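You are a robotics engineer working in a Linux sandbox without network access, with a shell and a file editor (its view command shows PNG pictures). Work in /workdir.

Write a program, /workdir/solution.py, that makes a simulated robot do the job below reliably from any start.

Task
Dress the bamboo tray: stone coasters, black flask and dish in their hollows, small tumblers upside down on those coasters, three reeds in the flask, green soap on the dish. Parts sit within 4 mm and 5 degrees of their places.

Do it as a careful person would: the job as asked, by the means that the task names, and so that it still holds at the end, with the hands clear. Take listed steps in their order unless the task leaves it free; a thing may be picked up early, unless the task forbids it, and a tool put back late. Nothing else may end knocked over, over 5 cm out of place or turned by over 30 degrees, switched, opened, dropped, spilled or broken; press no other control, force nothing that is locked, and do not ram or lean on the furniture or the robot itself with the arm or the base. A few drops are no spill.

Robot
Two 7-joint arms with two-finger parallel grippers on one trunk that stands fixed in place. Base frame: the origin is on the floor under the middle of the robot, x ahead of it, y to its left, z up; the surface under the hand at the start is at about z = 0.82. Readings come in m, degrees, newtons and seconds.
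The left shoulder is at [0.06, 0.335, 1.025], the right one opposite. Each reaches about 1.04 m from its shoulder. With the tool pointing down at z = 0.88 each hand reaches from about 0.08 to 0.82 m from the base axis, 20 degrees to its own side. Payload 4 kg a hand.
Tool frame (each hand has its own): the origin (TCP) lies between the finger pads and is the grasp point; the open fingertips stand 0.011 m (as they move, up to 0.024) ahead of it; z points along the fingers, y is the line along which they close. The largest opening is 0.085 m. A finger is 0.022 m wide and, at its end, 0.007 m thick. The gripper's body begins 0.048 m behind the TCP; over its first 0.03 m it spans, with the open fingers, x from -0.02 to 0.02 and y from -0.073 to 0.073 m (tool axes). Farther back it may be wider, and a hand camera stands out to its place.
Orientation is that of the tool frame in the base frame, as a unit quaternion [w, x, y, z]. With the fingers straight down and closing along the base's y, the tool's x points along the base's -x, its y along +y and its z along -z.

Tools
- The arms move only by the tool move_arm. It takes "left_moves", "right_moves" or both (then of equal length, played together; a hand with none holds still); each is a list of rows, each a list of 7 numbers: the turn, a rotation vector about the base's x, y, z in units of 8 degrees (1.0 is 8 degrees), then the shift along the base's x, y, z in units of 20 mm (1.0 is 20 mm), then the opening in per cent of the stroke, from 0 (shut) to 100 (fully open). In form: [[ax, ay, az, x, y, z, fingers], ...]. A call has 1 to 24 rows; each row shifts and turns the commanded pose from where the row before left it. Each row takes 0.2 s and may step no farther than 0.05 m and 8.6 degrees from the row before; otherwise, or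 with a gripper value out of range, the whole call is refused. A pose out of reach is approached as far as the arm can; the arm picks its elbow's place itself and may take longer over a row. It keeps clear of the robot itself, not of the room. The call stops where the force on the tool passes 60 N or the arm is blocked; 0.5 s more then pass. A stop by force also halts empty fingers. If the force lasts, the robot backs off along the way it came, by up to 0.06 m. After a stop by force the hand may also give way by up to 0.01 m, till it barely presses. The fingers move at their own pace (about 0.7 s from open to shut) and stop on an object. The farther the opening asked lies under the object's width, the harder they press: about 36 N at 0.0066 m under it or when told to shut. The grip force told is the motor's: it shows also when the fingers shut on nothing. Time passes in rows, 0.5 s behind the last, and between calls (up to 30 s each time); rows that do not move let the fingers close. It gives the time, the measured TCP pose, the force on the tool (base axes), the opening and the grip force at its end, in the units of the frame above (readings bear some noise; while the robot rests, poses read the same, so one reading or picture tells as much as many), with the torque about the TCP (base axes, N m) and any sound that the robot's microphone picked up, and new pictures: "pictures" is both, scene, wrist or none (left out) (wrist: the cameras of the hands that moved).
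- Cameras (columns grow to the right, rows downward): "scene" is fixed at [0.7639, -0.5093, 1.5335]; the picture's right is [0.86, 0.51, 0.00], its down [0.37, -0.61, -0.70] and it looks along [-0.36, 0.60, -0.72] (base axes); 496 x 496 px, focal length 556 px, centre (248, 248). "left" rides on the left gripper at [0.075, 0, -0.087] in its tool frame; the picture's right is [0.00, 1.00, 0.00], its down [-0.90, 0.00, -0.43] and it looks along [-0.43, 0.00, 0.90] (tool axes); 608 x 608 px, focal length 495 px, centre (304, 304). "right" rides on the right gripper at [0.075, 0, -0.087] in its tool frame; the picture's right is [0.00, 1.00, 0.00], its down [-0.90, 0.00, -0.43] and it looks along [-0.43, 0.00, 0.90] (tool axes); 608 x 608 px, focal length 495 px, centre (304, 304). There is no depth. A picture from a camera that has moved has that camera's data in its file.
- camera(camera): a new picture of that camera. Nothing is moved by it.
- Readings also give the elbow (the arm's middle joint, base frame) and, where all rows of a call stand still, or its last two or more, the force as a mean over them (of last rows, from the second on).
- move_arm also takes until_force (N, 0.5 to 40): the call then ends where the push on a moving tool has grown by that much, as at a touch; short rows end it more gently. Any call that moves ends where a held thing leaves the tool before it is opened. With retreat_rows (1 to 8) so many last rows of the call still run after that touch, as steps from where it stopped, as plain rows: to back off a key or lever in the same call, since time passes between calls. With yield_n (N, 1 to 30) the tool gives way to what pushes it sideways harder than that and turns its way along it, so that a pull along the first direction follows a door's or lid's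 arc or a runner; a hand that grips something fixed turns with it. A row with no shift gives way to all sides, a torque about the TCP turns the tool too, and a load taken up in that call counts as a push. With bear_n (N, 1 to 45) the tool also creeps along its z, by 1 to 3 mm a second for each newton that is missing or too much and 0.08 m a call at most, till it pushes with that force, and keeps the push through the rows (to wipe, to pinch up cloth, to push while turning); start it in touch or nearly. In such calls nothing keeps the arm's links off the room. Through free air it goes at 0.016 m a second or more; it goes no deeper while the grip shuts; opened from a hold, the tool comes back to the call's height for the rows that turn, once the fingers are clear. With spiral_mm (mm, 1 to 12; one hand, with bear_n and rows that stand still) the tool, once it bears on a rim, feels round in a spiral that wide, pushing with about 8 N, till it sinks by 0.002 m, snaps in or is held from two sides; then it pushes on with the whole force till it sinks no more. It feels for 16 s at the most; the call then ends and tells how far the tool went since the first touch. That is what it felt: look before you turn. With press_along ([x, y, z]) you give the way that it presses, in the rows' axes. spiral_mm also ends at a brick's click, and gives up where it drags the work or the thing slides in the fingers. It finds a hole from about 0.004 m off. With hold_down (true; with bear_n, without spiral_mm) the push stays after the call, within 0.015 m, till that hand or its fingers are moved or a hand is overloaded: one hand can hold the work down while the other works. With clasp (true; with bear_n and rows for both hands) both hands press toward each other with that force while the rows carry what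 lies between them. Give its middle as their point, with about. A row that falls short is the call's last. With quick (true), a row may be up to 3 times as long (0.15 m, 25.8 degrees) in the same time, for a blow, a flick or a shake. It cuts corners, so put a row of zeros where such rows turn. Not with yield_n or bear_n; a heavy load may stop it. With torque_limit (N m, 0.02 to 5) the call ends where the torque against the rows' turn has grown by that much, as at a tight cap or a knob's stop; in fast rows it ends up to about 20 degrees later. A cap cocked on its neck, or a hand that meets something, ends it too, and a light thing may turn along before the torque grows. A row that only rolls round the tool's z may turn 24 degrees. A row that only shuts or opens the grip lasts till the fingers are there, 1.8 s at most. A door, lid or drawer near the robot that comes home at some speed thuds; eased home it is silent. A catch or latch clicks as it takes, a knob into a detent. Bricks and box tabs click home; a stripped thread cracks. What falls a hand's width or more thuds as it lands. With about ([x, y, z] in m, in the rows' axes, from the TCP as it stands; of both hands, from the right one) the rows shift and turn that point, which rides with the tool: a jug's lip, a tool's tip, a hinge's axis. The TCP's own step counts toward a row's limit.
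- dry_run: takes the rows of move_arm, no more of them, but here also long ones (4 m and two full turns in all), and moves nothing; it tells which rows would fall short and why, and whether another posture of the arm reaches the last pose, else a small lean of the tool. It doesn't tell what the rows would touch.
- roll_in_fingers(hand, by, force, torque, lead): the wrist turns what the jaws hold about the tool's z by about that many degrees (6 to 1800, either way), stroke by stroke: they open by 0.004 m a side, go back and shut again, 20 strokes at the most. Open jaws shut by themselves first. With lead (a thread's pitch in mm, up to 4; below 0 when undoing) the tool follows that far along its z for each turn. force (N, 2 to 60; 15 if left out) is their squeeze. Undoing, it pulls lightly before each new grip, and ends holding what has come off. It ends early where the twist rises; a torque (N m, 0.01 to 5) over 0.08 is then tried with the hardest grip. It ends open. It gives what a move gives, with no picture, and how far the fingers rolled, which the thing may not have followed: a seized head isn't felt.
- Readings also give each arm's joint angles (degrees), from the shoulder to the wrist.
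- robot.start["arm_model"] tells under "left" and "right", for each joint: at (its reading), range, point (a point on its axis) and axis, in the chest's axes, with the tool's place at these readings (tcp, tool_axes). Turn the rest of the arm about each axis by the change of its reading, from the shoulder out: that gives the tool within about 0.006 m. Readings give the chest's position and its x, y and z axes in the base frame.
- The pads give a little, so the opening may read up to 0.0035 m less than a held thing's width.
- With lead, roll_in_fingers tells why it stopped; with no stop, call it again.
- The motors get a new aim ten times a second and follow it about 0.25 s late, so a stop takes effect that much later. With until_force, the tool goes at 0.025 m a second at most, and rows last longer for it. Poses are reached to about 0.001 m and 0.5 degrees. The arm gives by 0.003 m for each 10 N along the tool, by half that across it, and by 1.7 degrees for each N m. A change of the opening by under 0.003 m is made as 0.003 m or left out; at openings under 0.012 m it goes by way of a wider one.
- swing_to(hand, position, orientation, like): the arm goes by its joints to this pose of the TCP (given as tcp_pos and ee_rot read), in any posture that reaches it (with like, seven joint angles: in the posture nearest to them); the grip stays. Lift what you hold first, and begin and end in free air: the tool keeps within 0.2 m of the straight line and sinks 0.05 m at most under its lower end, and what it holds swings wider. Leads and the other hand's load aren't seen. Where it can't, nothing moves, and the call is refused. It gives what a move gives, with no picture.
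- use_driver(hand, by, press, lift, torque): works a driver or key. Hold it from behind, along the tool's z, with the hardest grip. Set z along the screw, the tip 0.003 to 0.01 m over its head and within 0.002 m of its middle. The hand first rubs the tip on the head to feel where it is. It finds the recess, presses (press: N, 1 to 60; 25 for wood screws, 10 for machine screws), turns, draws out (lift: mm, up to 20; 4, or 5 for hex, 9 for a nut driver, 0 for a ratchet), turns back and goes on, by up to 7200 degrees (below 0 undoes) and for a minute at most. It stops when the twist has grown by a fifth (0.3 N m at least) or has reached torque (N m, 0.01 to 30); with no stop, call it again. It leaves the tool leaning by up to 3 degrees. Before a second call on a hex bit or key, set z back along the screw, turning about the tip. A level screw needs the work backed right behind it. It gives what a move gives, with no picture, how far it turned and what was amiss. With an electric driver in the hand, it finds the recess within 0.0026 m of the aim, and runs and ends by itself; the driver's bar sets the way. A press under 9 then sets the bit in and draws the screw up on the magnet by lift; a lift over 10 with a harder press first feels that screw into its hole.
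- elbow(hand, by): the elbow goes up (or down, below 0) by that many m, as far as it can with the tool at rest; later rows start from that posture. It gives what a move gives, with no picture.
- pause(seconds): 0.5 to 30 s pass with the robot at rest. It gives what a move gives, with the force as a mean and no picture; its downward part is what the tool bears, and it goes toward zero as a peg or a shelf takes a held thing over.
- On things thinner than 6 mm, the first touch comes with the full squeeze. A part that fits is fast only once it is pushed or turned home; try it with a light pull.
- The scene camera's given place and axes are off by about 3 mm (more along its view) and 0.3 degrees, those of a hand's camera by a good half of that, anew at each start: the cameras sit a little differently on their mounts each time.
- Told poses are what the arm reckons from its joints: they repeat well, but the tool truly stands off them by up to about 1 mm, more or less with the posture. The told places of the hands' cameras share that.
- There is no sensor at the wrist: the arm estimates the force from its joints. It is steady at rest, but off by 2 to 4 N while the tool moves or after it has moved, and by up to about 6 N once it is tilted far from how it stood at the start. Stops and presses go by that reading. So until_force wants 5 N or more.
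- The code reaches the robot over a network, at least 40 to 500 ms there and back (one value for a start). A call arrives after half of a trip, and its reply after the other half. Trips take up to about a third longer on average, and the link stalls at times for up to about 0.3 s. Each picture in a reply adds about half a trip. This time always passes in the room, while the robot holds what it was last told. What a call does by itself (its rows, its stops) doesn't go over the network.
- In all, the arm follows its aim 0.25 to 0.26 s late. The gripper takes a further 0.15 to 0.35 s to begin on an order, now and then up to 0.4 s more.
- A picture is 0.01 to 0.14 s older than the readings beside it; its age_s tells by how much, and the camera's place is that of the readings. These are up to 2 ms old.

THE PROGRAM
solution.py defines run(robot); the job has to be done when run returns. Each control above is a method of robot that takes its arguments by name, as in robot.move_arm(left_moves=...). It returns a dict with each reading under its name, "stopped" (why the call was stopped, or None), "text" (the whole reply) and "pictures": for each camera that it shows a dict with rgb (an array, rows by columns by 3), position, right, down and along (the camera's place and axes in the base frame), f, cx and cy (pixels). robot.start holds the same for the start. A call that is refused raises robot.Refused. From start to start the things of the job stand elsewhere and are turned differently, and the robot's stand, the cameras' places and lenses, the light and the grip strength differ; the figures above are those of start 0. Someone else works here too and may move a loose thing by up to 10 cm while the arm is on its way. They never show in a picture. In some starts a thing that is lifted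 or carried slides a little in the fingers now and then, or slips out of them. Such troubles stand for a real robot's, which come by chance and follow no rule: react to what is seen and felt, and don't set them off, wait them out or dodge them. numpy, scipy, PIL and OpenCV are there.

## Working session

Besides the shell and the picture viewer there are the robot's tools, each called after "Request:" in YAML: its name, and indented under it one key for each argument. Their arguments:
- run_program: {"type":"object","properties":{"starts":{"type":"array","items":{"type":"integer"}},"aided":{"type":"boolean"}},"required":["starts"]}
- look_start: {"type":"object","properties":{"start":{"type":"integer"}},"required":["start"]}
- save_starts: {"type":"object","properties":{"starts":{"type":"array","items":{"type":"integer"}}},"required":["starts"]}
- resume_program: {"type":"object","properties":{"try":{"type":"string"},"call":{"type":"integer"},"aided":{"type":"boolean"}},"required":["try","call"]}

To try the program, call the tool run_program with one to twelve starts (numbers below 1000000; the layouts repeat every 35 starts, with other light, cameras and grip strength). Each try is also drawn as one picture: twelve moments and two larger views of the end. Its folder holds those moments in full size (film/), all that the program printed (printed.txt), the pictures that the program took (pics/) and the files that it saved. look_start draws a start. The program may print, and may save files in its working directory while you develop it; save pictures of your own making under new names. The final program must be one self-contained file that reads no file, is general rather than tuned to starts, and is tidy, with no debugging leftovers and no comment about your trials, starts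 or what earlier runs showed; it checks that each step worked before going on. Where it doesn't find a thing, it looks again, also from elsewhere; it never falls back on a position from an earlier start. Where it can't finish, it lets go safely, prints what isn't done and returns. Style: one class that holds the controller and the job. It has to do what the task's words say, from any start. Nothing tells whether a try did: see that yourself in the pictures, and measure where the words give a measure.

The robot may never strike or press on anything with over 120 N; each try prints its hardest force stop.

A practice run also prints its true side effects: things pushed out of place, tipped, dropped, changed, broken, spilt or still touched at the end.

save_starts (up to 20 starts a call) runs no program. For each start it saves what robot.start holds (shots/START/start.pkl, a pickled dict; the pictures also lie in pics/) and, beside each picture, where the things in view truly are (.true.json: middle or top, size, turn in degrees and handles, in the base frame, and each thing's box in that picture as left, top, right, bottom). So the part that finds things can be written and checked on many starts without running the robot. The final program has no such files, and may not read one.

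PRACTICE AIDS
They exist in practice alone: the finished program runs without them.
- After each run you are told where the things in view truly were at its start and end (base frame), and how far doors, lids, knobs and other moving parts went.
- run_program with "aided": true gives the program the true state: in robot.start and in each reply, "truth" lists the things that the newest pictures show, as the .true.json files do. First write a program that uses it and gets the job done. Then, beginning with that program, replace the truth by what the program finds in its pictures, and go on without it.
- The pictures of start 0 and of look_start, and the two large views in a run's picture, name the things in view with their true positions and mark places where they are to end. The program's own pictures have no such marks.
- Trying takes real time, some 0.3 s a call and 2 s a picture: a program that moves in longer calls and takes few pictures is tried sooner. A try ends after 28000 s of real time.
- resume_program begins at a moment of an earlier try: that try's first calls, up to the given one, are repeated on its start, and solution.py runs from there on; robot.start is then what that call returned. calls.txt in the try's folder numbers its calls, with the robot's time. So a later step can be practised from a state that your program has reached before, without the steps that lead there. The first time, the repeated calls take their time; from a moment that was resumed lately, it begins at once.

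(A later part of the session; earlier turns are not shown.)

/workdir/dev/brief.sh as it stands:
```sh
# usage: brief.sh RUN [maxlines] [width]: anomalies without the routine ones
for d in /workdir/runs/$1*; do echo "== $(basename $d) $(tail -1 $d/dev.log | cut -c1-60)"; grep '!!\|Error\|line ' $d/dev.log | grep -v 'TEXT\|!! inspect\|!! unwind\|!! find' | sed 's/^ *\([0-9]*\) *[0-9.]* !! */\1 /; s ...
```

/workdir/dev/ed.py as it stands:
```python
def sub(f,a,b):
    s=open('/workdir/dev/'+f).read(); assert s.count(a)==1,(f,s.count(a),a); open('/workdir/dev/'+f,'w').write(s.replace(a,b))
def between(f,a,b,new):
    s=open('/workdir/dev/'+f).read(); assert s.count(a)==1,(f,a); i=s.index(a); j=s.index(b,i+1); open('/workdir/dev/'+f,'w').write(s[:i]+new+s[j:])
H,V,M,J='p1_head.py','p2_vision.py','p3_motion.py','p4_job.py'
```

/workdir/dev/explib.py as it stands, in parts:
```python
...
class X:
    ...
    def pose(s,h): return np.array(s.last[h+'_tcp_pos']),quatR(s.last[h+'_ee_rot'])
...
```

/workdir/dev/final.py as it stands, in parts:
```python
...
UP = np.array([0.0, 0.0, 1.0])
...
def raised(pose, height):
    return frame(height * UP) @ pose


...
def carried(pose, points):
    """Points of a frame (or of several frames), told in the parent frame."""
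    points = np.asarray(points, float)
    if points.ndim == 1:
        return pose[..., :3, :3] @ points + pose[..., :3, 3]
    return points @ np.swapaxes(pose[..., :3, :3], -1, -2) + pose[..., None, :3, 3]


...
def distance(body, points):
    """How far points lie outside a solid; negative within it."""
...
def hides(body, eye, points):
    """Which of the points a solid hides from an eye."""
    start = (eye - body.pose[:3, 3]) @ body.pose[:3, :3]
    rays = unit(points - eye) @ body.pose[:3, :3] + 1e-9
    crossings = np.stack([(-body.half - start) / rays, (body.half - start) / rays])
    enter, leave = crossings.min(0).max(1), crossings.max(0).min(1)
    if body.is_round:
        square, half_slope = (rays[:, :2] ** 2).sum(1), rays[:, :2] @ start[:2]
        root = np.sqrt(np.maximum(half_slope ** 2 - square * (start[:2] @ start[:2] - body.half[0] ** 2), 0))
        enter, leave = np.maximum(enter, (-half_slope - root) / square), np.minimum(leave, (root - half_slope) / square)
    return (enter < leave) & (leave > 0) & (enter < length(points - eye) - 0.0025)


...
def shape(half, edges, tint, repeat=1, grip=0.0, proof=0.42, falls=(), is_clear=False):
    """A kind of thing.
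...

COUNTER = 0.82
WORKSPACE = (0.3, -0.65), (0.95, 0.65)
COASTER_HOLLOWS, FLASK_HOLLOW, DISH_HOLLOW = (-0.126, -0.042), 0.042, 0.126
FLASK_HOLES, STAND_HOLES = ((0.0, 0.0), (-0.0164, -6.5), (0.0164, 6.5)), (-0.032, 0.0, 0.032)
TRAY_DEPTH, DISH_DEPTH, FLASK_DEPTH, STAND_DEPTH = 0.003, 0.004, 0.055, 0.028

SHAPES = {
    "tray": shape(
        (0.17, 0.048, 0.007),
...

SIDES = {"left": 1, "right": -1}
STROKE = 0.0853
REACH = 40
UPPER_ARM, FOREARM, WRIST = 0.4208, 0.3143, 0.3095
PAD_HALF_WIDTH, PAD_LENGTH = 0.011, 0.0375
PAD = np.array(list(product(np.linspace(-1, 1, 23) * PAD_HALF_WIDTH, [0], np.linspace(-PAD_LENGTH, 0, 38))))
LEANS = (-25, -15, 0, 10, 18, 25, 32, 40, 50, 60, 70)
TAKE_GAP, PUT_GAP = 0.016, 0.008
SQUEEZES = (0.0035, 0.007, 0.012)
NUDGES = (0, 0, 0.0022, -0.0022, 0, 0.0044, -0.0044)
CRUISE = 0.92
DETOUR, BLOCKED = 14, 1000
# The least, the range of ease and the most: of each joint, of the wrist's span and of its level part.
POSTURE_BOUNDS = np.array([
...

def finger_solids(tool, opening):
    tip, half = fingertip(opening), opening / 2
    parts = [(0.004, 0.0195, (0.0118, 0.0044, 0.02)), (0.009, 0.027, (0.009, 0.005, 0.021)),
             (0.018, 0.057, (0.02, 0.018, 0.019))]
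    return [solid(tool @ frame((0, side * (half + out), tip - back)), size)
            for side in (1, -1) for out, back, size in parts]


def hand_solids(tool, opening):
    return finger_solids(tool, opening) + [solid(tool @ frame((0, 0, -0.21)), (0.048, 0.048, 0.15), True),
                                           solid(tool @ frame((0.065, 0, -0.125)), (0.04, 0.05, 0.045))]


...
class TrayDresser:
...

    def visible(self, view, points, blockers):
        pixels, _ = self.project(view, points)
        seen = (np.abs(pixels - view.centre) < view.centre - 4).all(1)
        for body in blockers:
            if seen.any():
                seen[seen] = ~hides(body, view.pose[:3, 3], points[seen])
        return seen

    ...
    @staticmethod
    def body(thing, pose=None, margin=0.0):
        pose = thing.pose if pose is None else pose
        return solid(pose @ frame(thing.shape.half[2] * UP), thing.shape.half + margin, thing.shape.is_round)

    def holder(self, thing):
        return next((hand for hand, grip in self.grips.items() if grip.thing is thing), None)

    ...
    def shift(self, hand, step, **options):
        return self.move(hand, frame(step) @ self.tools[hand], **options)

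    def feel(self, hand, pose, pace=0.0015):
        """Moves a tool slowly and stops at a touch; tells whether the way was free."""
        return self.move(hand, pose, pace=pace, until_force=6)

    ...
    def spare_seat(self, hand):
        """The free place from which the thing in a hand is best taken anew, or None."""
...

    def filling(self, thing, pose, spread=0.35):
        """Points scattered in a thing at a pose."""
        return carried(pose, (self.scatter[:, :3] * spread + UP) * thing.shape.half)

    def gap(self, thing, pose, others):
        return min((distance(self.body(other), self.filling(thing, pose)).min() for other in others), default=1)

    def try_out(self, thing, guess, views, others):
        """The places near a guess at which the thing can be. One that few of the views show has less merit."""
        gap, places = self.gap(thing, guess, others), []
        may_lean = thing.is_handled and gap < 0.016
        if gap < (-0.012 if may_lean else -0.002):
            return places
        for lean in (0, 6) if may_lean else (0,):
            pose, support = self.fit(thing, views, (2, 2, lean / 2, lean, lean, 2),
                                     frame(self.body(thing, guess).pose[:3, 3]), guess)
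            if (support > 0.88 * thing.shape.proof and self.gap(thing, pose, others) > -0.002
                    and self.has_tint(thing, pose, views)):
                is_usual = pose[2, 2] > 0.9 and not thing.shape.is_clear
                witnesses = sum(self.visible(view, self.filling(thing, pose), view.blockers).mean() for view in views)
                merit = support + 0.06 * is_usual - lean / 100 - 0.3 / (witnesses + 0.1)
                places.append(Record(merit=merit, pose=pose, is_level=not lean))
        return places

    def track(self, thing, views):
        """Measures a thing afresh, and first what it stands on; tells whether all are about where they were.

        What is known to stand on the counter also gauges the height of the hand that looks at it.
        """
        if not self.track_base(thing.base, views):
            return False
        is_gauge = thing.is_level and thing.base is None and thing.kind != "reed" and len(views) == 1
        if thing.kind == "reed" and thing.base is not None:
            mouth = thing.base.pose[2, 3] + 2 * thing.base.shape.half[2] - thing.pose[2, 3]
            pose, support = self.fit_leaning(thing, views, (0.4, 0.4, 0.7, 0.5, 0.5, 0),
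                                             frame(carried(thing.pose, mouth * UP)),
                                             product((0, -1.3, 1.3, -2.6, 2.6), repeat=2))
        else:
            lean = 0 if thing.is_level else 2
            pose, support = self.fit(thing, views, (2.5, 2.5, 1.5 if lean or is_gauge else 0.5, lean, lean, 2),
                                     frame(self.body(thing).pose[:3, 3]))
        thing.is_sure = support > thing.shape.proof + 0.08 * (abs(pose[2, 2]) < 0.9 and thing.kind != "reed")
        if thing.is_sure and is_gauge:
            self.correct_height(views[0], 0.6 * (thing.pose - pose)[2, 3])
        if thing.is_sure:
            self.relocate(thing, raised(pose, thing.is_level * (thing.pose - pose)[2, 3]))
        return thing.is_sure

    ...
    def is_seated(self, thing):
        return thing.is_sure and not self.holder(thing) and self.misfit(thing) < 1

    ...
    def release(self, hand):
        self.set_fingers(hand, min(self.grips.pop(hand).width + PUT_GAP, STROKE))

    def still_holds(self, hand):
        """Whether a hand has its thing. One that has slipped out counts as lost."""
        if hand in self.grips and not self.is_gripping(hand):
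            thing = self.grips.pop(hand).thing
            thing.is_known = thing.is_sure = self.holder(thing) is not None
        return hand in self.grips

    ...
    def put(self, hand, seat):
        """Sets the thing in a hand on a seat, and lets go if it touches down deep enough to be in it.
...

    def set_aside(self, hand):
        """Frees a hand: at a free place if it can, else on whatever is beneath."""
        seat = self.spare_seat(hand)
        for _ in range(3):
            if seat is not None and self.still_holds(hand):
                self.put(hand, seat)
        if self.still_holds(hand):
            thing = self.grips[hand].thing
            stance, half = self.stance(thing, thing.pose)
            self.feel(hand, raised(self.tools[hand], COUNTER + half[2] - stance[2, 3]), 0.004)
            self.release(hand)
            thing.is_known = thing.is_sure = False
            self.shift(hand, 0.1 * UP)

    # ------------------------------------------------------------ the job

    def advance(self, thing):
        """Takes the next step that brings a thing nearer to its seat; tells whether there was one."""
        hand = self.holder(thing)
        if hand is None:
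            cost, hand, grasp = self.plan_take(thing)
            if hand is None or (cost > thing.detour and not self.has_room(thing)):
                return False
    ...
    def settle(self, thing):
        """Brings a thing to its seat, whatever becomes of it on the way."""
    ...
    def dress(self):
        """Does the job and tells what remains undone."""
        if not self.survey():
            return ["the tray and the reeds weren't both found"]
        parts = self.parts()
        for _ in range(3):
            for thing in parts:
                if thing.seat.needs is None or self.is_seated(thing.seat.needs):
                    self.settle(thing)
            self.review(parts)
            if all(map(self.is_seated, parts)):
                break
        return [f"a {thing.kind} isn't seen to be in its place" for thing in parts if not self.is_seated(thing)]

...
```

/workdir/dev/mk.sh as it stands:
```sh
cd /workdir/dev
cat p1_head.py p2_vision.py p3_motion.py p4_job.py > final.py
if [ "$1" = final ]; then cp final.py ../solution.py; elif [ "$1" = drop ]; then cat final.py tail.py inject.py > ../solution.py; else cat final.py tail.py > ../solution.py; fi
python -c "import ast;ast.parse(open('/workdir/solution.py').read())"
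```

Request:
run_program:
  starts: [200,201,202,203,204,205,206,207,208,209,210,211]
  aided: true

```text
start 200: the program ran to its end; ended at 585 s after 254 calls; force stops 0; side effects: none; picture: runs/022_start200/film.png
truly, at the start (base frame, m): bamboo tray middle [0.685, -0.05, 0.827], turned -90.0 degrees; stone coaster middle [0.572, 0.121, 0.825], turned -105.0 degrees; small tumbler middle [0.642, 0.231, 0.859], turned 48.0 degrees; stone coaster middle [0.573, 0.014, 0.825], turned -82.0 degrees; small tumbler middle [0.439, -0.066, 0.859], turned 11.0 degrees; scent flask middle [0.489, 0.116, 0.855], turned 1.0 degrees; thick reed middle [0.558, -0.141, 0.911], turned -103.0 degrees; thick reed middle [0.55, -0.173, 0.911], turned -103.0 degrees; thick reed middle [0.543, -0.204, 0.911], turned -103.0 degrees; small dish middle [0.539, -0.299, 0.827], turned -51.0 degrees; soap cake middle [0.536, -0.079, 0.828], turned 156.0 degrees; reed stand middle [0.552, -0.175, 0.837], turned -103.0 degrees
truly, at the end (base frame, m): bamboo tray middle [0.685, -0.05, 0.827], turned -90.0 degrees; stone coaster middle [0.685, 0.076, 0.836], turned -105.0 degrees; small tumbler middle [0.684, 0.076, 0.881], turned -78.0 degrees; stone coaster middle [0.685, -0.008, 0.836], turned -127.0 degrees; small tumbler middle [0.685, -0.008, 0.881], turned 33.0 degrees; scent flask middle [0.685, -0.092, 0.866], turned -90.0 degrees; thick reed middle [0.685, -0.092, 0.931], turned -165.0 degrees; thick reed middle [0.685, -0.072, 0.931], turned -121.0 degrees; thick reed middle [0.685, -0.112, 0.931], turned -15.0 degrees; small dish middle [0.684, -0.176, 0.838], turned 90.0 degrees; soap cake middle [0.685, -0.176, 0.851], turned 97.0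 degrees; drinking glass middle [0.633, -0.592, 0.864], turned -83.0 degrees
truly, parts that move: hair dryer switch slides from 0 (shut) to 16 (open) mm: -0 at the start, -0 to -0 on the way, -0 at the end
The tray is dressed.

start 201: the program ran to its end; ended at 654 s after 257 calls; force stops 0; side effects: none; picture: runs/022_start201/film.png
truly, at the start (base frame, m): bamboo tray middle [0.685, 0.05, 0.827], turned -90.0 degrees; stone coaster middle [0.679, 0.322, 0.825], turned 174.0 degrees; small tumbler middle [0.451, 0.224, 0.859], turned -70.0 degrees; stone coaster middle [0.544, 0.004, 0.825], turned -119.0 degrees; small tumbler middle [0.469, 0.136, 0.859], turned 75.0 degrees; scent flask middle [0.501, -0.211, 0.855], turned 88.0 degrees; thick reed middle [0.596, -0.08, 0.911], turned -93.0 degrees; thick reed middle [0.595, -0.112, 0.911], turned -93.0 degrees; thick reed middle [0.593, -0.144, 0.911], turned -93.0 degrees; small dish middle [0.516, -0.108, 0.827], turned 165.0 degrees; soap cake middle [0.434, 0.012, 0.828], turned -100.0 degrees; reed stand middle [0.597, -0.114, 0.837], turned -93.0 degrees
truly, at the end (base frame, m): bamboo tray middle [0.685, 0.05, 0.827], turned -90.0 degrees; stone coaster middle [0.685, 0.175, 0.836], turned 173.0 degrees; small tumbler middle [0.685, 0.091, 0.881], turned 84.0 degrees; stone coaster middle [0.685, 0.092, 0.836], turned -90.0 degrees; small tumbler middle [0.685, 0.176, 0.881], turned -44.0 degrees; scent flask middle [0.685, 0.007, 0.866], turned 90.0 degrees; thick reed middle [0.684, 0.027, 0.931], turned -150.0 degrees; thick reed middle [0.685, -0.013, 0.931], turned -104.0 degrees; thick reed middle [0.685, 0.007, 0.931], turned -150.0 degrees; small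 dish middle [0.686, -0.076, 0.838], turned -90.0 degrees; soap cake middle [0.686, -0.076, 0.851], turned -159.0 degrees; drinking glass middle [0.633, -0.492, 0.864], turned -83.0 degrees
truly, parts that move: hair dryer switch slides from 0 (shut) to 16 (open) mm: -0 at the start, -0 to -0 on the way, -0 at the end; bamboo box drawer slides from 0 (shut) to 150 (open) mm: 0 at the start, 0 to 0 on the way, 0 at the end; top supply drawer slides from 0 (shut) to 360 (open) mm: 0 at the start, 0 to 0 on the way, 0 at the end
The tray is dressed.

start 202: the program ran to its end; ended at 553 s after 250 calls; force stops 0; side effects: none; picture: runs/022_start202/film.png
truly, at the start (base frame, m): bamboo tray middle [0.735, 0.1, 0.827], turned -90.0 degrees; stone coaster middle [0.648, 0.346, 0.825], turned 48.0 degrees; small tumbler middle [0.543, 0.263, 0.859], turned -90.0 degrees; stone coaster middle [0.628, 0.243, 0.825], turned 16.0 degrees; small tumbler middle [0.528, 0.164, 0.859], turned -113.0 degrees; scent flask middle [0.634, 0.138, 0.855], turned -26.0 degrees; thick reed middle [0.611, 0.018, 0.911], turned -89.0 degrees; thick reed middle [0.612, -0.014, 0.911], turned -89.0 degrees; thick reed middle [0.613, -0.046, 0.911], turned -89.0 degrees; small dish middle [0.519, -0.007, 0.827], turned -56.0 degrees; soap cake middle [0.714, -0.189, 0.828], turned 6.0 degrees; reed stand middle [0.614, -0.015, 0.837], turned -89.0 degrees
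truly, at the end (base frame, m): bamboo tray middle [0.735, 0.1, 0.827], turned -90.0 degrees; stone coaster middle [0.735, 0.141, 0.836], turned 33.0 degrees; small tumbler middle [0.734, 0.227, 0.881], turned 120.0 degrees; stone coaster middle [0.735, 0.226, 0.836], turned 60.0 degrees; small tumbler middle [0.735, 0.142, 0.881], turned 113.0 degrees; scent flask middle [0.735, 0.057, 0.866], turned -90.0 degrees; thick reed middle [0.735, 0.057, 0.931], turned -41.0 degrees; thick reed middle [0.734, 0.078, 0.931], turned -44.0 degrees; thick reed middle [0.735, 0.037, 0.931], turned -59.0 degrees; small dish middle [0.734, -0.026, 0.838], turned 90.0 degrees; soap cake middle [0.735, -0.025, 0.851], turned -8.0 degrees
truly, parts that move: hair dryer switch slides from 0 (shut) to 16 (open) mm: -0 at the start, -0 to -0 on the way, -0 at the end
The tray is dressed.

start 203: the program ran to its end; ended at 552 s after 253 calls; force stops 0; side effects: none; picture: runs/022_start203/film.png
truly, at the start (base frame, m): bamboo tray middle [0.785, -0.05, 0.827], turned -90.0 degrees; stone coaster middle [0.731, 0.215, 0.825], turned -3.0 degrees; small tumbler middle [0.58, 0.122, 0.859], turned 4.0 degrees; stone coaster middle [0.676, 0.047, 0.825], turned 123.0 degrees; small tumbler middle [0.57, -0.046, 0.859], turned -122.0 degrees; scent flask middle [0.728, -0.307, 0.855], turned -30.0 degrees; thick reed middle [0.655, -0.175, 0.911], turned -83.0 degrees; thick reed middle [0.659, -0.207, 0.911], turned -83.0 degrees; thick reed middle [0.663, -0.239, 0.911], turned -83.0 degrees; small dish middle [0.556, -0.231, 0.827], turned -2.0 degrees; soap cake middle [0.561, -0.14, 0.828], turned 57.0 degrees; reed stand middle [0.661,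 -0.209, 0.837], turned -83.0 degrees
truly, at the end (base frame, m): bamboo tray middle [0.785, -0.05, 0.827], turned -90.0 degrees; stone coaster middle [0.785, -0.008, 0.836], turned -2.0 degrees; small tumbler middle [0.785, 0.076, 0.881], turned 27.0 degrees; stone coaster middle [0.785, 0.076, 0.836], turned 94.0 degrees; small tumbler middle [0.784, -0.009, 0.881], turned 77.0 degrees; scent flask middle [0.785, -0.091, 0.866], turned -90.0 degrees; thick reed middle [0.786, -0.112, 0.931], turned -59.0 degrees; thick reed middle [0.784, -0.071, 0.931], turned -166.0 degrees; thick reed middle [0.785, -0.091, 0.931], turned -121.0 degrees; small dish middle [0.785, -0.176, 0.838], turned -90.0 degrees; soap cake middle [0.785, -0.176, 0.851], turned 27.0 degrees
truly, parts that move: hair dryer switch slides from 0 (shut) to 16 (open) mm: -0 at the start, -0 to -0 on the way, -0 at the end
The tray is dressed.

start 204: the program ran to its end; ended at 662 s after 274 calls; force stops 0; side effects: none; picture: runs/022_start204/film.png
truly, at the start (base frame, m): bamboo tray middle [0.682, -0.016, 0.827], turned -90.0 degrees; stone coaster middle [0.478, 0.147, 0.825], turned 9.0 degrees; small tumbler middle [0.566, 0.28, 0.859], turned -145.0 degrees; stone coaster middle [0.576, 0.11, 0.825], turned -75.0 degrees; small tumbler middle [0.459, -0.001, 0.859], turned -156.0 degrees; scent flask middle [0.547, -0.009, 0.855], turned -13.0 degrees; thick reed middle [0.587, -0.086, 0.911], turned -102.0 degrees; thick reed middle [0.58, -0.118, 0.911], turned -102.0 degrees; thick reed middle [0.574, -0.149, 0.911], turned -102.0 degrees; small dish middle [0.476, -0.208, 0.827], turned 9.0 degrees; soap cake middle [0.697, -0.263, 0.828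], turned 7.0 degrees; reed stand middle [0.582, -0.12, 0.837], turned -102.0 degrees
truly, at the end (base frame, m): bamboo tray middle [0.682, -0.016, 0.827], turned -90.0 degrees; stone coaster middle [0.683, 0.025, 0.836], turned 24.0 degrees; small tumbler middle [0.682, 0.11, 0.881], turned 146.0 degrees; stone coaster middle [0.681, 0.109, 0.836], turned 0.0 degrees; small tumbler middle [0.681, 0.026, 0.881], turned 128.0 degrees; scent flask middle [0.682, -0.059, 0.866], turned 90.0 degrees; thick reed middle [0.682, -0.059, 0.931], turned -180.0 degrees; thick reed middle [0.683, -0.08, 0.931], turned -104.0 degrees; thick reed middle [0.683, -0.039, 0.931], turned -90.0 degrees; small dish middle [0.683, -0.142, 0.838], turned 90.0 degrees; soap cake middle [0.684, -0.142, 0.851], turned 66.0 degrees; drinking glass middle [0.633, -0.542, 0.864], turned -83.0 degrees
truly, parts that move: hair dryer switch slides from 0 (shut) to 16 (open) mm: -0 at the start, -0 to -0 on the way, -0 at the end
The tray is dressed.

start 205: the program ran to its end; ended at 586 s after 256 calls; force stops 0; side effects: none; picture: runs/022_start205/film.png
truly, at the start (base frame, m): bamboo tray middle [0.735, -0.1, 0.827], turned -90.0 degrees; stone coaster middle [0.547, 0.042, 0.825], turned -88.0 degrees; small tumbler middle [0.611, 0.211, 0.859], turned -144.0 degrees; stone coaster middle [0.607, -0.114, 0.825], turned 154.0 degrees; small tumbler middle [0.519, -0.144, 0.859], turned 95.0 degrees; scent flask middle [0.523, -0.368, 0.855], turned -20.0 degrees; thick reed middle [0.637, -0.21, 0.911], turned -95.0 degrees; thick reed middle [0.634, -0.242, 0.911], turned -95.0 degrees; thick reed middle [0.632, -0.274, 0.911], turned -95.0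 degrees; small dish middle [0.542, -0.272, 0.827], turned -94.0 degrees; soap cake middle [0.679, -0.399, 0.828], turned 108.0 degrees; reed stand middle [0.636, -0.244, 0.837], turned -95.0 degrees; drinking glass middle [0.683, -0.642, 0.864], turned -83.0 degrees
truly, at the end (base frame, m): bamboo tray middle [0.735, -0.1, 0.827], turned -90.0 degrees; stone coaster middle [0.736, 0.026, 0.836], turned -44.0 degrees; small tumbler middle [0.735, 0.025, 0.881], turned 113.0 degrees; stone coaster middle [0.736, -0.058, 0.836], turned -161.0 degrees; small tumbler middle [0.735, -0.059, 0.881], turned -95.0 degrees; scent flask middle [0.735, -0.141, 0.866], turned -90.0 degrees; thick reed middle [0.735, -0.162, 0.931], turned -59.0 degrees; thick reed middle [0.735, -0.121, 0.931], turned -136.0 degrees; thick reed middle [0.734, -0.141, 0.931], turned -150.0 degrees; small dish middle [0.736, -0.226, 0.838], turned -90.0 degrees; soap cake middle [0.737, -0.226, 0.851], turned 108.0 degrees; drinking glass middle [0.683, -0.642, 0.864], turned -83.0 degrees
truly, parts that move: hair dryer switch slides from 0 (shut) to 16 (open) mm: -0 at the start, -0 to -0 on the way, -0 at the end
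The tray is dressed.

start 206: the program ran to its end; ended at 625 s after 249 calls; force stops 0; side effects: none; picture: runs/022_start206/film.png
truly, at the start (base frame, m): bamboo tray middle [0.685, -0.1, 0.827], turned -90.0 degrees; stone coaster middle [0.661, 0.147, 0.825], turned -48.0 degrees; small tumbler middle [0.499, 0.053, 0.859], turned -40.0 degrees; stone coaster middle [0.489, -0.073, 0.825], turned -100.0 degrees; small tumbler middle [0.663, -0.366, 0.859], turned 159.0 degrees; scent flask middle [0.585, -0.112, 0.855], turned -116.0 degrees; thick reed middle [0.572, -0.239, 0.911], turned -107.0 degrees; thick reed middle [0.562, -0.27, 0.911], turned -107.0 degrees; thick reed middle [0.553, -0.3, 0.911], turned -107.0 degrees; small dish middle [0.463, -0.225, 0.827], turned -133.0 degrees; soap cake middle [0.503, -0.365, 0.828], turned 178.0 degrees; reed stand middle [0.564, -0.272, 0.837], turned -107.0 degrees
truly, at the end (base frame, m): bamboo tray middle [0.685, -0.1, 0.827], turned -90.0 degrees; stone coaster middle [0.685, 0.025, 0.836], turned -48.0 degrees; small tumbler middle [0.685, 0.025, 0.881], turned 22.0 degrees; stone coaster middle [0.685, -0.059, 0.836], turned -38.0 degrees; small tumbler middle [0.685, -0.057, 0.881], turned 171.0 degrees; scent flask middle [0.685, -0.142, 0.866], turned -90.0 degrees; thick reed middle [0.685, -0.143, 0.931], turned -150.0 degrees; thick reed middle [0.684, -0.162, 0.931], turned -88.0 degrees; thick reed middle [0.684, -0.122, 0.931], turned -15.0 degrees; small dish middle [0.684, -0.226, 0.838], turned -90.0 degrees; soap cake middle [0.685, -0.227, 0.851], turned 177.0 degrees; drinking glass middle [0.633, -0.642, 0.864], turned -83.0 degrees; cleaning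 cloth middle [0.547, 0.848, 0.823], its own corners [[0.437, 0.963, 0.823], [0.431, 0.745, 0.823], [0.651, 0.738, 0.823], [0.657, 0.955, 0.823]], 100% lying open
truly, parts that move: hair dryer switch slides from 0 (shut) to 16 (open) mm: -0 at the start, -0 to -0 on the way, -0 at the end
The tray is dressed.

start 207: the program ran to its end; ended at 728 s after 272 calls; force stops 0; side effects: none; picture: runs/022_start207/film.png
truly, at the start (base frame, m): bamboo tray middle [0.772, -0.053, 0.827], turned -92.0 degrees; stone coaster middle [0.656, 0.308, 0.825], turned 11.0 degrees; small tumbler middle [0.563, 0.101, 0.859], turned -97.0 degrees; stone coaster middle [0.663, 0.21, 0.825], turned -34.0 degrees; small tumbler middle [0.588, 0.012, 0.859], turned 102.0 degrees; scent flask middle [0.66, -0.075, 0.855], turned -76.0 degrees; thick reed middle [0.668, -0.137, 0.911], turned -91.0 degrees; thick reed middle [0.668, -0.169, 0.911], turned -91.0 degrees; thick reed middle [0.667, -0.201, 0.911], turned -91.0 degrees; small dish middle [0.579, -0.257, 0.827], turned 59.0 degrees; soap cake middle [0.746, -0.326, 0.828], turned 179.0 degrees; reed stand middle [0.67, -0.17, 0.837], turned -91.0 degrees
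truly, at the end (base frame, m): bamboo tray middle [0.772, -0.053, 0.827], turned -92.0 degrees; stone coaster middle [0.773, -0.011, 0.836], turned 23.0 degrees; small tumbler middle [0.774, -0.011, 0.881], turned 64.0 degrees; stone coaster middle [0.776, 0.073, 0.836], turned -21.0 degrees; small tumbler middle [0.777, 0.073, 0.881], turned -44.0 degrees; scent flask middle [0.771, -0.095, 0.866], turned -92.0 degrees; thick reed middle [0.771, -0.095, 0.931], turned -152.0 degrees; thick reed middle [0.772, -0.075, 0.931], turned -18.0 degrees; thick reed middle [0.77, -0.116, 0.931], turned -60.0 degrees; small dish middle [0.767, -0.179, 0.838], turned 87.0 degrees; soap cake middle [0.767, -0.179, 0.851], turned 176.0 degrees
The tray is dressed.

start 208: the program ran to its end; ended at 736 s after 276 calls; force stops 0; side effects: none; picture: runs/022_start208/film.png
truly, at the start (base frame, m): bamboo tray middle [0.785, -0.05, 0.827], turned -90.0 degrees; stone coaster middle [0.755, 0.19, 0.825], turned -17.0 degrees; small tumbler middle [0.657, 0.277, 0.859], turned 139.0 degrees; stone coaster middle [0.643, 0.059, 0.825], turned 141.0 degrees; small tumbler middle [0.563, -0.055, 0.859], turned 40.0 degrees; scent flask middle [0.66, -0.109, 0.855], turned 9.0 degrees; thick reed middle [0.661, -0.169, 0.911], turned -90.0 degrees; thick reed middle [0.661, -0.201, 0.911], turned -90.0 degrees; thick reed middle [0.661, -0.233, 0.911], turned -90.0 degrees; small dish middle [0.574, -0.227, 0.827], turned 15.0 degrees; soap cake middle [0.684, -0.352, 0.828], turned -157.0 degrees; reed stand middle [0.663, -0.202, 0.837], turned -90.0 degrees
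truly, at the end (base frame, m): bamboo tray middle [0.785, -0.05, 0.827], turned -90.0 degrees; stone coaster middle [0.785, 0.076, 0.836], turned -75.0 degrees; small tumbler middle [0.785, 0.075, 0.881], turned -79.0 degrees; stone coaster middle [0.785, -0.009, 0.836], turned -173.0 degrees; small tumbler middle [0.784, -0.008, 0.881], turned -10.0 degrees; scent flask middle [0.785, -0.092, 0.866], turned 90.0 degrees; thick reed middle [0.785, -0.092, 0.931], turned -31.0 degrees; thick reed middle [0.785, -0.112, 0.931], turned -135.0 degrees; thick reed middle [0.785, -0.072, 0.931], turned -75.0 degrees; small dish middle [0.785, -0.176, 0.838], turned 90.0 degrees; soap cake middle [0.785, -0.175, 0.851], turned -157.0 degrees
truly, parts that move: hair dryer switch slides from 0 (shut) to 16 (open) mm: -0 at the start, -0 to -0 on the way, -0 at the end
The tray is dressed.

start 209: the program ran to its end; ended at 600 s after 255 calls; force stops 0; side effects: none; picture: runs/022_start209/film.png
truly, at the start (base frame, m): bamboo tray middle [0.725, -0.152, 0.827], turned 90.0 degrees; stone coaster middle [0.726, 0.164, 0.825], turned -90.0 degrees; small tumbler middle [0.526, 0.054, 0.859], turned 16.0 degrees; stone coaster middle [0.617, -0.074, 0.825], turned -100.0 degrees; small tumbler middle [0.558, -0.307, 0.859], turned -81.0 degrees; scent flask middle [0.528, -0.057, 0.855], turned 60.0 degrees; thick reed middle [0.625, -0.211, 0.911], turned -90.0 degrees; thick reed middle [0.625, -0.243, 0.911], turned -90.0 degrees; thick reed middle [0.625, -0.275, 0.911], turned -90.0 degrees; small dish middle [0.524, -0.183, 0.827], turned -176.0 degrees; soap cake middle [0.59, 0.213, 0.828], turned 16.0 degrees; reed stand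 middle [0.627, -0.245, 0.837], turned -90.0 degrees
truly, at the end (base frame, m): bamboo tray middle [0.725, -0.152, 0.827], turned 90.0 degrees; stone coaster middle [0.726, -0.194, 0.836], turned -180.0 degrees; small tumbler middle [0.725, -0.194, 0.881], turned 30.0 degrees; stone coaster middle [0.725, -0.278, 0.836], turned -85.0 degrees; small tumbler middle [0.726, -0.278, 0.881], turned 36.0 degrees; scent flask middle [0.725, -0.11, 0.866], turned 90.0 degrees; thick reed middle [0.725, -0.11, 0.931], turned -165.0 degrees; thick reed middle [0.726, -0.13, 0.931], turned -149.0 degrees; thick reed middle [0.725, -0.09, 0.931], turned -59.0 degrees; small dish middle [0.725, -0.027, 0.838], turned -89.0 degrees; soap cake middle [0.725, -0.026, 0.851], turned -44.0 degrees; drinking glass middle [0.683, -0.642, 0.864], turned -83.0 degrees
truly, parts that move: hair dryer switch slides from 0 (shut) to 16 (open) mm: -0 at the start, -0 to -0 on the way, -0 at the end
The tray is dressed.

start 210: the program ran to its end; ended at 712 s after 280 calls; force stops 0; side effects: none; picture: runs/022_start210/film.png
truly, at the start (base frame, m): bamboo tray middle [0.633, 0.066, 0.827], turned -91.0 degrees; stone coaster middle [0.436, 0.251, 0.825], turned -154.0 degrees; small tumbler middle [0.558, 0.298, 0.859], turned 80.0 degrees; stone coaster middle [0.515, 0.134, 0.825], turned -101.0 degrees; small tumbler middle [0.394, 0.046, 0.859], turned 103.0 degrees; scent flask middle [0.503, 0.023, 0.855], turned -69.0 degrees; thick reed middle [0.518, -0.083, 0.911], turned -95.0 degrees; thick reed middle [0.515, -0.115, 0.911], turned -95.0 degrees; thick reed middle [0.512, -0.147, 0.911], turned -95.0 degrees; small dish middle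 [0.422, -0.083, 0.827], turned -81.0 degrees; soap cake middle [0.499, -0.259, 0.828], turned 176.0 degrees; reed stand middle [0.517, -0.117, 0.837], turned -95.0 degrees; hair dryer middle [0.786, 0.345, 0.857], turned -90.0 degrees; paper coaster middle [0.765, -0.102, 0.82], turned -111.0 degrees; reed diffuser middle [0.8, 0.135, 0.862], turned -90.0 degrees
truly, at the end (base frame, m): bamboo tray middle [0.633, 0.066, 0.827], turned -91.0 degrees; stone coaster middle [0.633, 0.108, 0.836], turned -170.0 degrees; small tumbler middle [0.634, 0.191, 0.881], turned -82.0 degrees; stone coaster middle [0.634, 0.192, 0.836], turned -72.0 degrees; small tumbler middle [0.633, 0.108, 0.881], turned -163.0 degrees; scent flask middle [0.632, 0.024, 0.866], turned -91.0 degrees; thick reed middle [0.632, 0.024, 0.931], turned -46.0 degrees; thick reed middle [0.632, 0.044, 0.931], turned -91.0 degrees; thick reed middle [0.631, 0.003, 0.931], turned -1.0 degrees; small dish middle [0.631, -0.06, 0.838], turned -91.0 degrees; soap cake middle [0.631, -0.061, 0.851], turned -79.0 degrees; drinking glass middle [0.583, -0.492, 0.864], turned -83.0 degrees
truly, parts that move: hair dryer switch slides from 0 (shut) to 16 (open) mm: -0 at the start, -0 to -0 on the way, -0 at the end; bamboo box drawer slides from 0 (shut) to 150 (open) mm: 0 at the start, 0 to 0 on the way, 0 at the end
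The tray is dressed.

start 211: the program ran to its end; ended at 707 s after 287 calls; force stops 0; side effects: none; picture: runs/022_start211/film.png
truly, at the start (base frame, m): bamboo tray middle [0.774, -0.041, 0.827], turned -91.0 degrees; stone coaster middle [0.673, 0.105, 0.825], turned -90.0 degrees; small tumbler middle [0.595, 0.1, 0.859], turned 97.0 degrees; stone coaster middle [0.636, 0.011, 0.825], turned -83.0 degrees; small tumbler middle [0.61, 0.189, 0.859], turned -88.0 degrees; scent flask middle [0.66, -0.091, 0.855], turned -75.0 degrees; thick reed middle [0.666, -0.161, 0.911], turned -85.0 degrees; thick reed middle [0.669, -0.192, 0.911], turned -85.0 degrees; thick reed middle [0.671, -0.224, 0.911], turned -85.0 degrees; small dish middle [0.584, -0.171, 0.827], turned -99.0 degrees; soap cake middle [0.574, -0.274, 0.828], turned 158.0 degrees; reed stand middle [0.671, -0.194, 0.837], turned -85.0 degrees
truly, at the end (base frame, m): bamboo tray middle [0.774, -0.041, 0.827], turned -91.0 degrees; stone coaster middle [0.778, 0.085, 0.836], turned -106.0 degrees; small tumbler middle [0.777, 0.085, 0.881], turned -70.0 degrees; stone coaster middle [0.775, 0.001, 0.836], turned -100.0 degrees; small tumbler middle [0.775, 0.001, 0.881], turned 75.0 degrees; scent flask middle [0.772, -0.083, 0.866], turned -91.0 degrees; thick reed middle [0.773, -0.083, 0.931], turned 1.0 degrees; thick reed middle [0.772, -0.063, 0.931], turned -9.0 degrees; thick reed middle [0.772, -0.103, 0.931], turned -49.0 degrees; small dish middle [0.77, -0.166, 0.838], turned -92.0 degrees; soap cake middle [0.771, -0.167, 0.851], turned -128.0 degrees
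truly, parts that move: hair dryer switch slides from 0 (shut) to 16 (open) mm: -0 at the start, -0 to -0 on the way, -0 at the end
The tray is dressed.
```

```bash
cd /workdir/dev; sh brief.sh 022 12 150; python h6.py 022 2>&1 | cut -c1-170
```

```text
== 022_start200 254 585.4 END
== 022_start201 257 654.4 END
== 022_start202 250 553.4 END
== 022_start203 253 552.1 END
== 022_start204 274 661.8 END
34 confirm failed coaster views 1 tint True
35 pick -> False
37 confirm failed coaster views 1 tint True
41 search coaster 0.84 [522.1 69.1 820. ] t0 E[-0.9 0.1 0.5] T0;
== 022_start205 256 586.2 END
== 022_start206 249 625.1 END
== 022_start207 272 727.6 END
67 plan flask right cost 16.1 w 36 at [659.5 -75. 820. ] az 104 lean 0
78 set_aside right
== 022_start208 276 735.7 END
24 confirm failed coaster views 1 tint True
25 pick -> False
27 confirm failed coaster views 1 tint True
31 search coaster 0.86 [672.4 188.7 820. ] t0 E[0.4 1.7 0.5] T0;
== 022_start209 255 599.7 END
== 022_start210 280 711.6 END
74 confirm failed flask views 1 tint True
75 pick -> False
77 confirm failed flask views 1 tint True
81 search flask 0.64 [538.5 100.4 820. ] t0 E[-0.5 -0.6 -0. ] T0; 0.31 [544.2 85.3 820. ] t0 ;
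== 022_start211 287 706.9 END
70 SLIP [[0.6532, -0.0734, 1.025]]
70 move left False miss [-106.4 8.9 45.1] [-0.1 0.4 12.4]
70 put ended holding
74 search flask 0.66 [683.6 -59.8 844.4] t82 E[-1.3 -1.1 0. ] T77; 0.52 [731.7 -93.8 850.4] t98 ; 0.33 [ 729.4 -154.9 852. ] t90 ;
76 plan flask right cost 27.0 w 54 at [684.1 -59.5 842.5] az -35 lean -5
87 set_aside right
197 pick -> False
022_start211 70 t flask lean 50 dt 1.4 rise 46 w 0.054 0.0502 F 20.0 0.1 [  55   -3 -105] T78 [  54   -3 -106] T77
```

```bash
cd /workdir/dev; awk '$1>=186 && $1<=206' ../runs/022_start211/dev.log | cut -c1-150 | head -30; echo; awk '$1>=60 && $1<=70' ../runs/022_start211/dev.log | cut -c1-150 | head -20
```

```text
187 470.4    fit tumbler* 0.61 [-0.9 -0.   0.7] [ 0.3 -0.4  0.2] tilt 179.4 E[ 0.5  0.1 -0.2] T180
189 474.4    fit tumbler* 0.61 [-0.1 -0.  -0.1] [-0.1  0.1 -0.1] tilt 179.8 E[0.4 0.1 0.1] T180
191 480.8    feel False [ 0.6 -0.   7.9] F [0.7, 0.2, 0.5]
192 482.9    fingers right 63.6 -> 0.0638 0.1 [0.4, 0.2, 0.5]
194 485.9    fit tumbler 0.60 [ 0.  -0.1  0.2] [-0.  -0.   0.1] tilt 180.0 E[0.1 0.2 0.2] T180
194 485.9    misfit tumbler 0.06
194 485.9 plan reed right cost 1.3 w 6 at [ 668.7 -162.5  826. ] az 80 lean 25
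194 485.9 pick right reed
196 489.8    fit stand 0.69 [ 0.1 -8.7 -0.5] [ 0. -0. -4.] tilt 0.0 E[-0.5  0.9 -0.5] T0
196 489.8    fit reed 0.76 [-0.3  0.2 -0. ] [ 2.2 -3.3  0.1] tilt 3.9 E[ 0.5  0.9 -0.2] T4
197 491.9 !! pick -> False
197 491.9 plan reed left cost 2.2 w 6 at [ 672.3 -169.8  826. ] az -78 lean 49
197 491.9 pick left reed
201 505.8    fit stand 0.86 [-0.2 -1.5 -0.6] [-0.   0.  -0.3] tilt 0.0 E[-0.7 -0.6 -0.6] T0
201 505.8    fit reed 0.78 [-0.4  0.3 -0.3] [-0.1  0.2 -0. ] tilt 3.8 E[ 0.3 -0.2 -0.5] T4
203 508.8    fit stand 0.87 [ 0.  -0.3 -0.6] [-0.   0.   0.1] tilt 0.0 E[-0.7 -0.9 -0.6] T0
203 508.8    fit reed 0.78 [-0.1 -0.  -0. ] [-0.1  0.1 -0. ] tilt 3.7 E[ 0.2 -0.4 -0.2] T4
205 513.1    feel True [0.8 0.  0.3] F [1.9, 0.9, -1.7]
206 515.3    fingers left -6.0 -> 0.0061 23.0 [2.0, 0.9, -1.5]

 63 176.2    fit flask 0.82 [ 0.4  0.1 -0.6] [-0.   0.  -0.2] tilt 0.0 E[ 0.5 -0.  -0.6] T0
 65 178.4    fit flask 0.74 [-0.5  0.4  1.4] [-0.   0.  -0.1] tilt 0.0 E[0.  0.3 1.4] T0
 67 182.8    feel True [-0.3 -0.  -0.4] F [0.7, -0.9, -0.4]
 68 185.1    fingers left 50.5 -> 0.054 19.8 [0.8, -1.2, -0.5]
 69 187.4 put left 
 70 187.4 !! SLIP [[0.6532, -0.0734, 1.025]]
 70 187.4 !! TEXT heard: thud
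 70 188.8 !! move left False miss [-106.4    8.9   45.1] [-0.1  0.4 12.4] q [ 29.8  50.  -46.7  67.7  86.3  76.8 -97.5] model [-41.6  50.7  -0.   60.4
 70 188.8 !! put ended holding
 70 188.8 !! find flask
```

View /workdir/runs/022_start211/film.png

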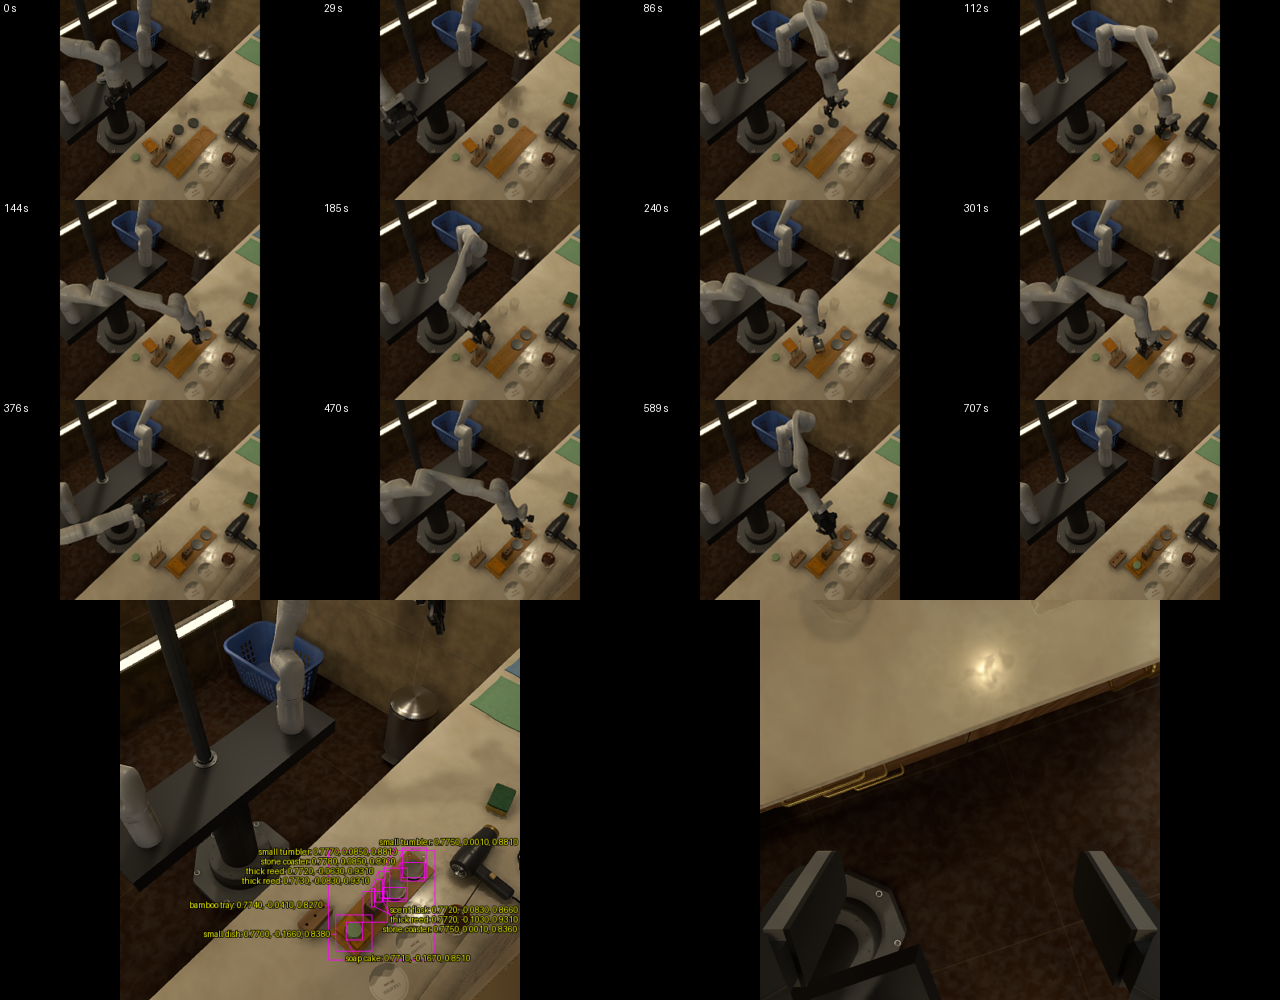

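```bash
cd /workdir/dev && mkdir -p old6 && cp p?_*.py old6/ && python - <<'E'
from ed import *
between(J,"    def set_aside(self, hand):","    # ------------------------------------------------------------ the job",'''    def set_aside(self, hand):
        """Frees a hand: at a free place if it can, else on whatever it feels beneath."""
        seat = self.spare_seat(hand)
        for _ in range(3):
            if seat is not None and self.still_holds(hand):
                self.put(hand, seat)
        if self.still_holds(hand):
            thing = self.grips[hand].thing
            stance, half = self.stance(thing, thing.pose)
            self.feel(hand, raised(self.tools[hand], COUNTER - 0.01 + half[2] - stance[2, 3]), 0.004)
            if self.readings["stopped"]:
                self.release(hand)
                thing.is_known = thing.is_sure = False
            self.shift(hand, 0.1 * UP)

''')
sub(J,'''                if thing.seat.needs is None or self.is_seated(thing.seat.needs):
                    self.settle(thing)
''','''                are_hands_free = all(grip.thing is thing for grip in self.grips.values())
                if are_hands_free and (thing.seat.needs is None or self.is_seated(thing.seat.needs)):
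                    self.settle(thing)
''')
# filling and gap belong with the world
between(J,"    def filling(self, thing, pose, spread=0.35):","    def try_out(","")
sub(V,'''    def holder(self, thing):''','''    def filling(self, thing, pose, spread=0.35):
        """Points scattered in a thing at a pose."""
        return carried(pose, (self.scatter[:, :3] * spread + UP) * thing.shape.half)

    def gap(self, thing, pose, others):
        """How far the core of a thing at a pose keeps from other things."""
        return min((distance(self.body(other), self.filling(thing, pose)).min() for other in others), default=1)

    def holder(self, thing):''')
sub(V,'''    def body(thing, pose=None, margin=0.0):
''','''    def body(thing, pose=None, margin=0.0):
        """The solid that holds a thing, where it is or at another pose."""
''')
sub(V,'''    def visible(self, view, points, blockers):
''','''    def visible(self, view, points, blockers):
        """Which points lie in a picture and behind none of some solids."""
''')
sub(H,'''        enter, leave = np.maximum(enter, (-half_slope - root) / square), np.minimum(leave, (root - half_slope) / square)
''','''        enter = np.maximum(enter, (-half_slope - root) / square)
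        leave = np.minimum(leave, (root - half_slope) / square)
''')
sub(J,'''        thing.is_sure = support > thing.shape.proof + 0.08 * (abs(pose[2, 2]) < 0.9 and thing.kind != "reed")
''','''        is_toppled = abs(pose[2, 2]) < 0.9 and thing.kind != "reed"
        thing.is_sure = support > thing.shape.proof + 0.08 * is_toppled
''')
between(H,"COUNTER = 0.82","SHAPES = {",'''COUNTER = 0.82
WORKSPACE = (0.3, -0.65), (0.95, 0.65)
# Places along the length of the tray, the flask and the stand; the flask's holes with their slant in degrees.
COASTER_HOLLOWS, FLASK_HOLLOW, DISH_HOLLOW = (-0.126, -0.042), 0.042, 0.126
FLASK_HOLES, STAND_HOLES = ((0.0, 0.0), (-0.0164, -6.5), (0.0164, 6.5)), (-0.032, 0.0, 0.032)
TRAY_DEPTH, DISH_DEPTH, FLASK_DEPTH, STAND_DEPTH = 0.003, 0.004, 0.055, 0.028

''')
between(H,'SIDES = {"left": 1, "right": -1}',"# The least, the range",'''SIDES = {"left": 1, "right": -1}
STROKE = 0.0853
UPPER_ARM, FOREARM, WRIST = 0.4208, 0.3143, 0.3095
PAD_HALF_WIDTH, PAD_LENGTH = 0.011, 0.0375
PAD = np.array(list(product(np.linspace(-1, 1, 23) * PAD_HALF_WIDTH, [0], np.linspace(-PAD_LENGTH, 0, 38))))
REACH = 40  # pixels searched on either side of an edge
LEANS = (-25, -15, 0, 10, 18, 25, 32, 40, 50, 60, 70)  # degrees by which a tool may lean as it takes a thing
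TAKE_GAP, PUT_GAP = 0.016, 0.008  # how much wider than a thing the fingers open
SQUEEZES = (0.0035, 0.007, 0.012)  # how much narrower they are told to shut, from light to firm
NUDGES = (0, 0, 0.0022, -0.0022, 0, 0.0044, -0.0044)  # the aim's offset at each attempt to seat a thing
CRUISE = 0.92  # the height that clears all things but the reeds
DETOUR, BLOCKED = 14, 1000  # the costs of setting a thing down on its way, and of what can't be done
''')
sub(H,'''def finger_solids(tool, opening):
''','''def finger_solids(tool, opening):
    """Boxes that hold a hand's fingers."""
''')
sub(H,'''def hand_solids(tool, opening):
''','''def hand_solids(tool, opening):
    """Solids that hold a hand with its wrist and its camera."""
''')
E
sh mk.sh; awk 'length>120{print FILENAME": "FNR": "length}' final.py; wc final.py; python -m pyflakes final.py 2>&1 | head; grep -n "#" final.py | grep -v -- "-----" | cut -c1-170
```

```text
 1396  8878 75495 final.py
python3.13: No module named pyflakes
181:# Places along the length of the tray, the flask and the stand; the flask's holes with their slant in degrees.
231:REACH = 40  # pixels searched on either side of an edge
232:LEANS = (-25, -15, 0, 10, 18, 25, 32, 40, 50, 60, 70)  # degrees by which a tool may lean as it takes a thing
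233:TAKE_GAP, PUT_GAP = 0.016, 0.008  # how much wider than a thing the fingers open
234:SQUEEZES = (0.0035, 0.007, 0.012)  # how much narrower they are told to shut, from light to firm
235:NUDGES = (0, 0, 0.0022, -0.0022, 0, 0.0044, -0.0044)  # the aim's offset at each attempt to seat a thing
236:CRUISE = 0.92  # the height that clears all things but the reeds
237:DETOUR, BLOCKED = 14, 1000  # the costs of setting a thing down on its way, and of what can't be done
238:# The least, the range of ease and the most: of each joint, of the wrist's span and of its level part.
776:        # A tall thing that leaves a hard grip is flicked over by it, so it is squeezed no more than need be.
790:                    # Pads that end off a tall thing's middle would push it over as they part from it.
796:                    # Seen end on, a tall thing hides its foot from the camera, and so how it leans in the fingers.
1126:            # A reed may be as bright as the tray, but it is never as yellow.
1269:            # A reed's foot shows well against the bare tray in front of the flask, but not against the flask.
```

```bash
cd /workdir/dev && python - <<'E'
import ast,re,collections
s=open('final.py').read(); t=ast.parse(s)
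names=collections.Counter(re.findall(r'[A-Za-z_]\w*',s))
for n in ast.walk(t):
    if isinstance(n,ast.FunctionDef):
        if names[n.name]<2: print('unused def',n.name)
        st={x.id for x in ast.walk(n) if isinstance(x,ast.Name) and isinstance(x.ctx,ast.Store)}|{a.arg for a in n.args.args}
        ld={x.id for x in ast.walk(n) if isinstance(x,ast.Name) and isinstance(x.ctx,ast.Load)}
        if st-ld-{'_','self'}: print(n.name,'unused',st-ld-{'_','self'})
for n in t.body:
    if isinstance(n,ast.Assign):
        for x in ast.walk(n.targets[0]):
            if isinstance(x,ast.Name) and names[x.id]<2: print('unused const',x.id)
print('truth' in s, 'open(' in s)
E
```

```text
unused def run
unused def __init__
False False
```

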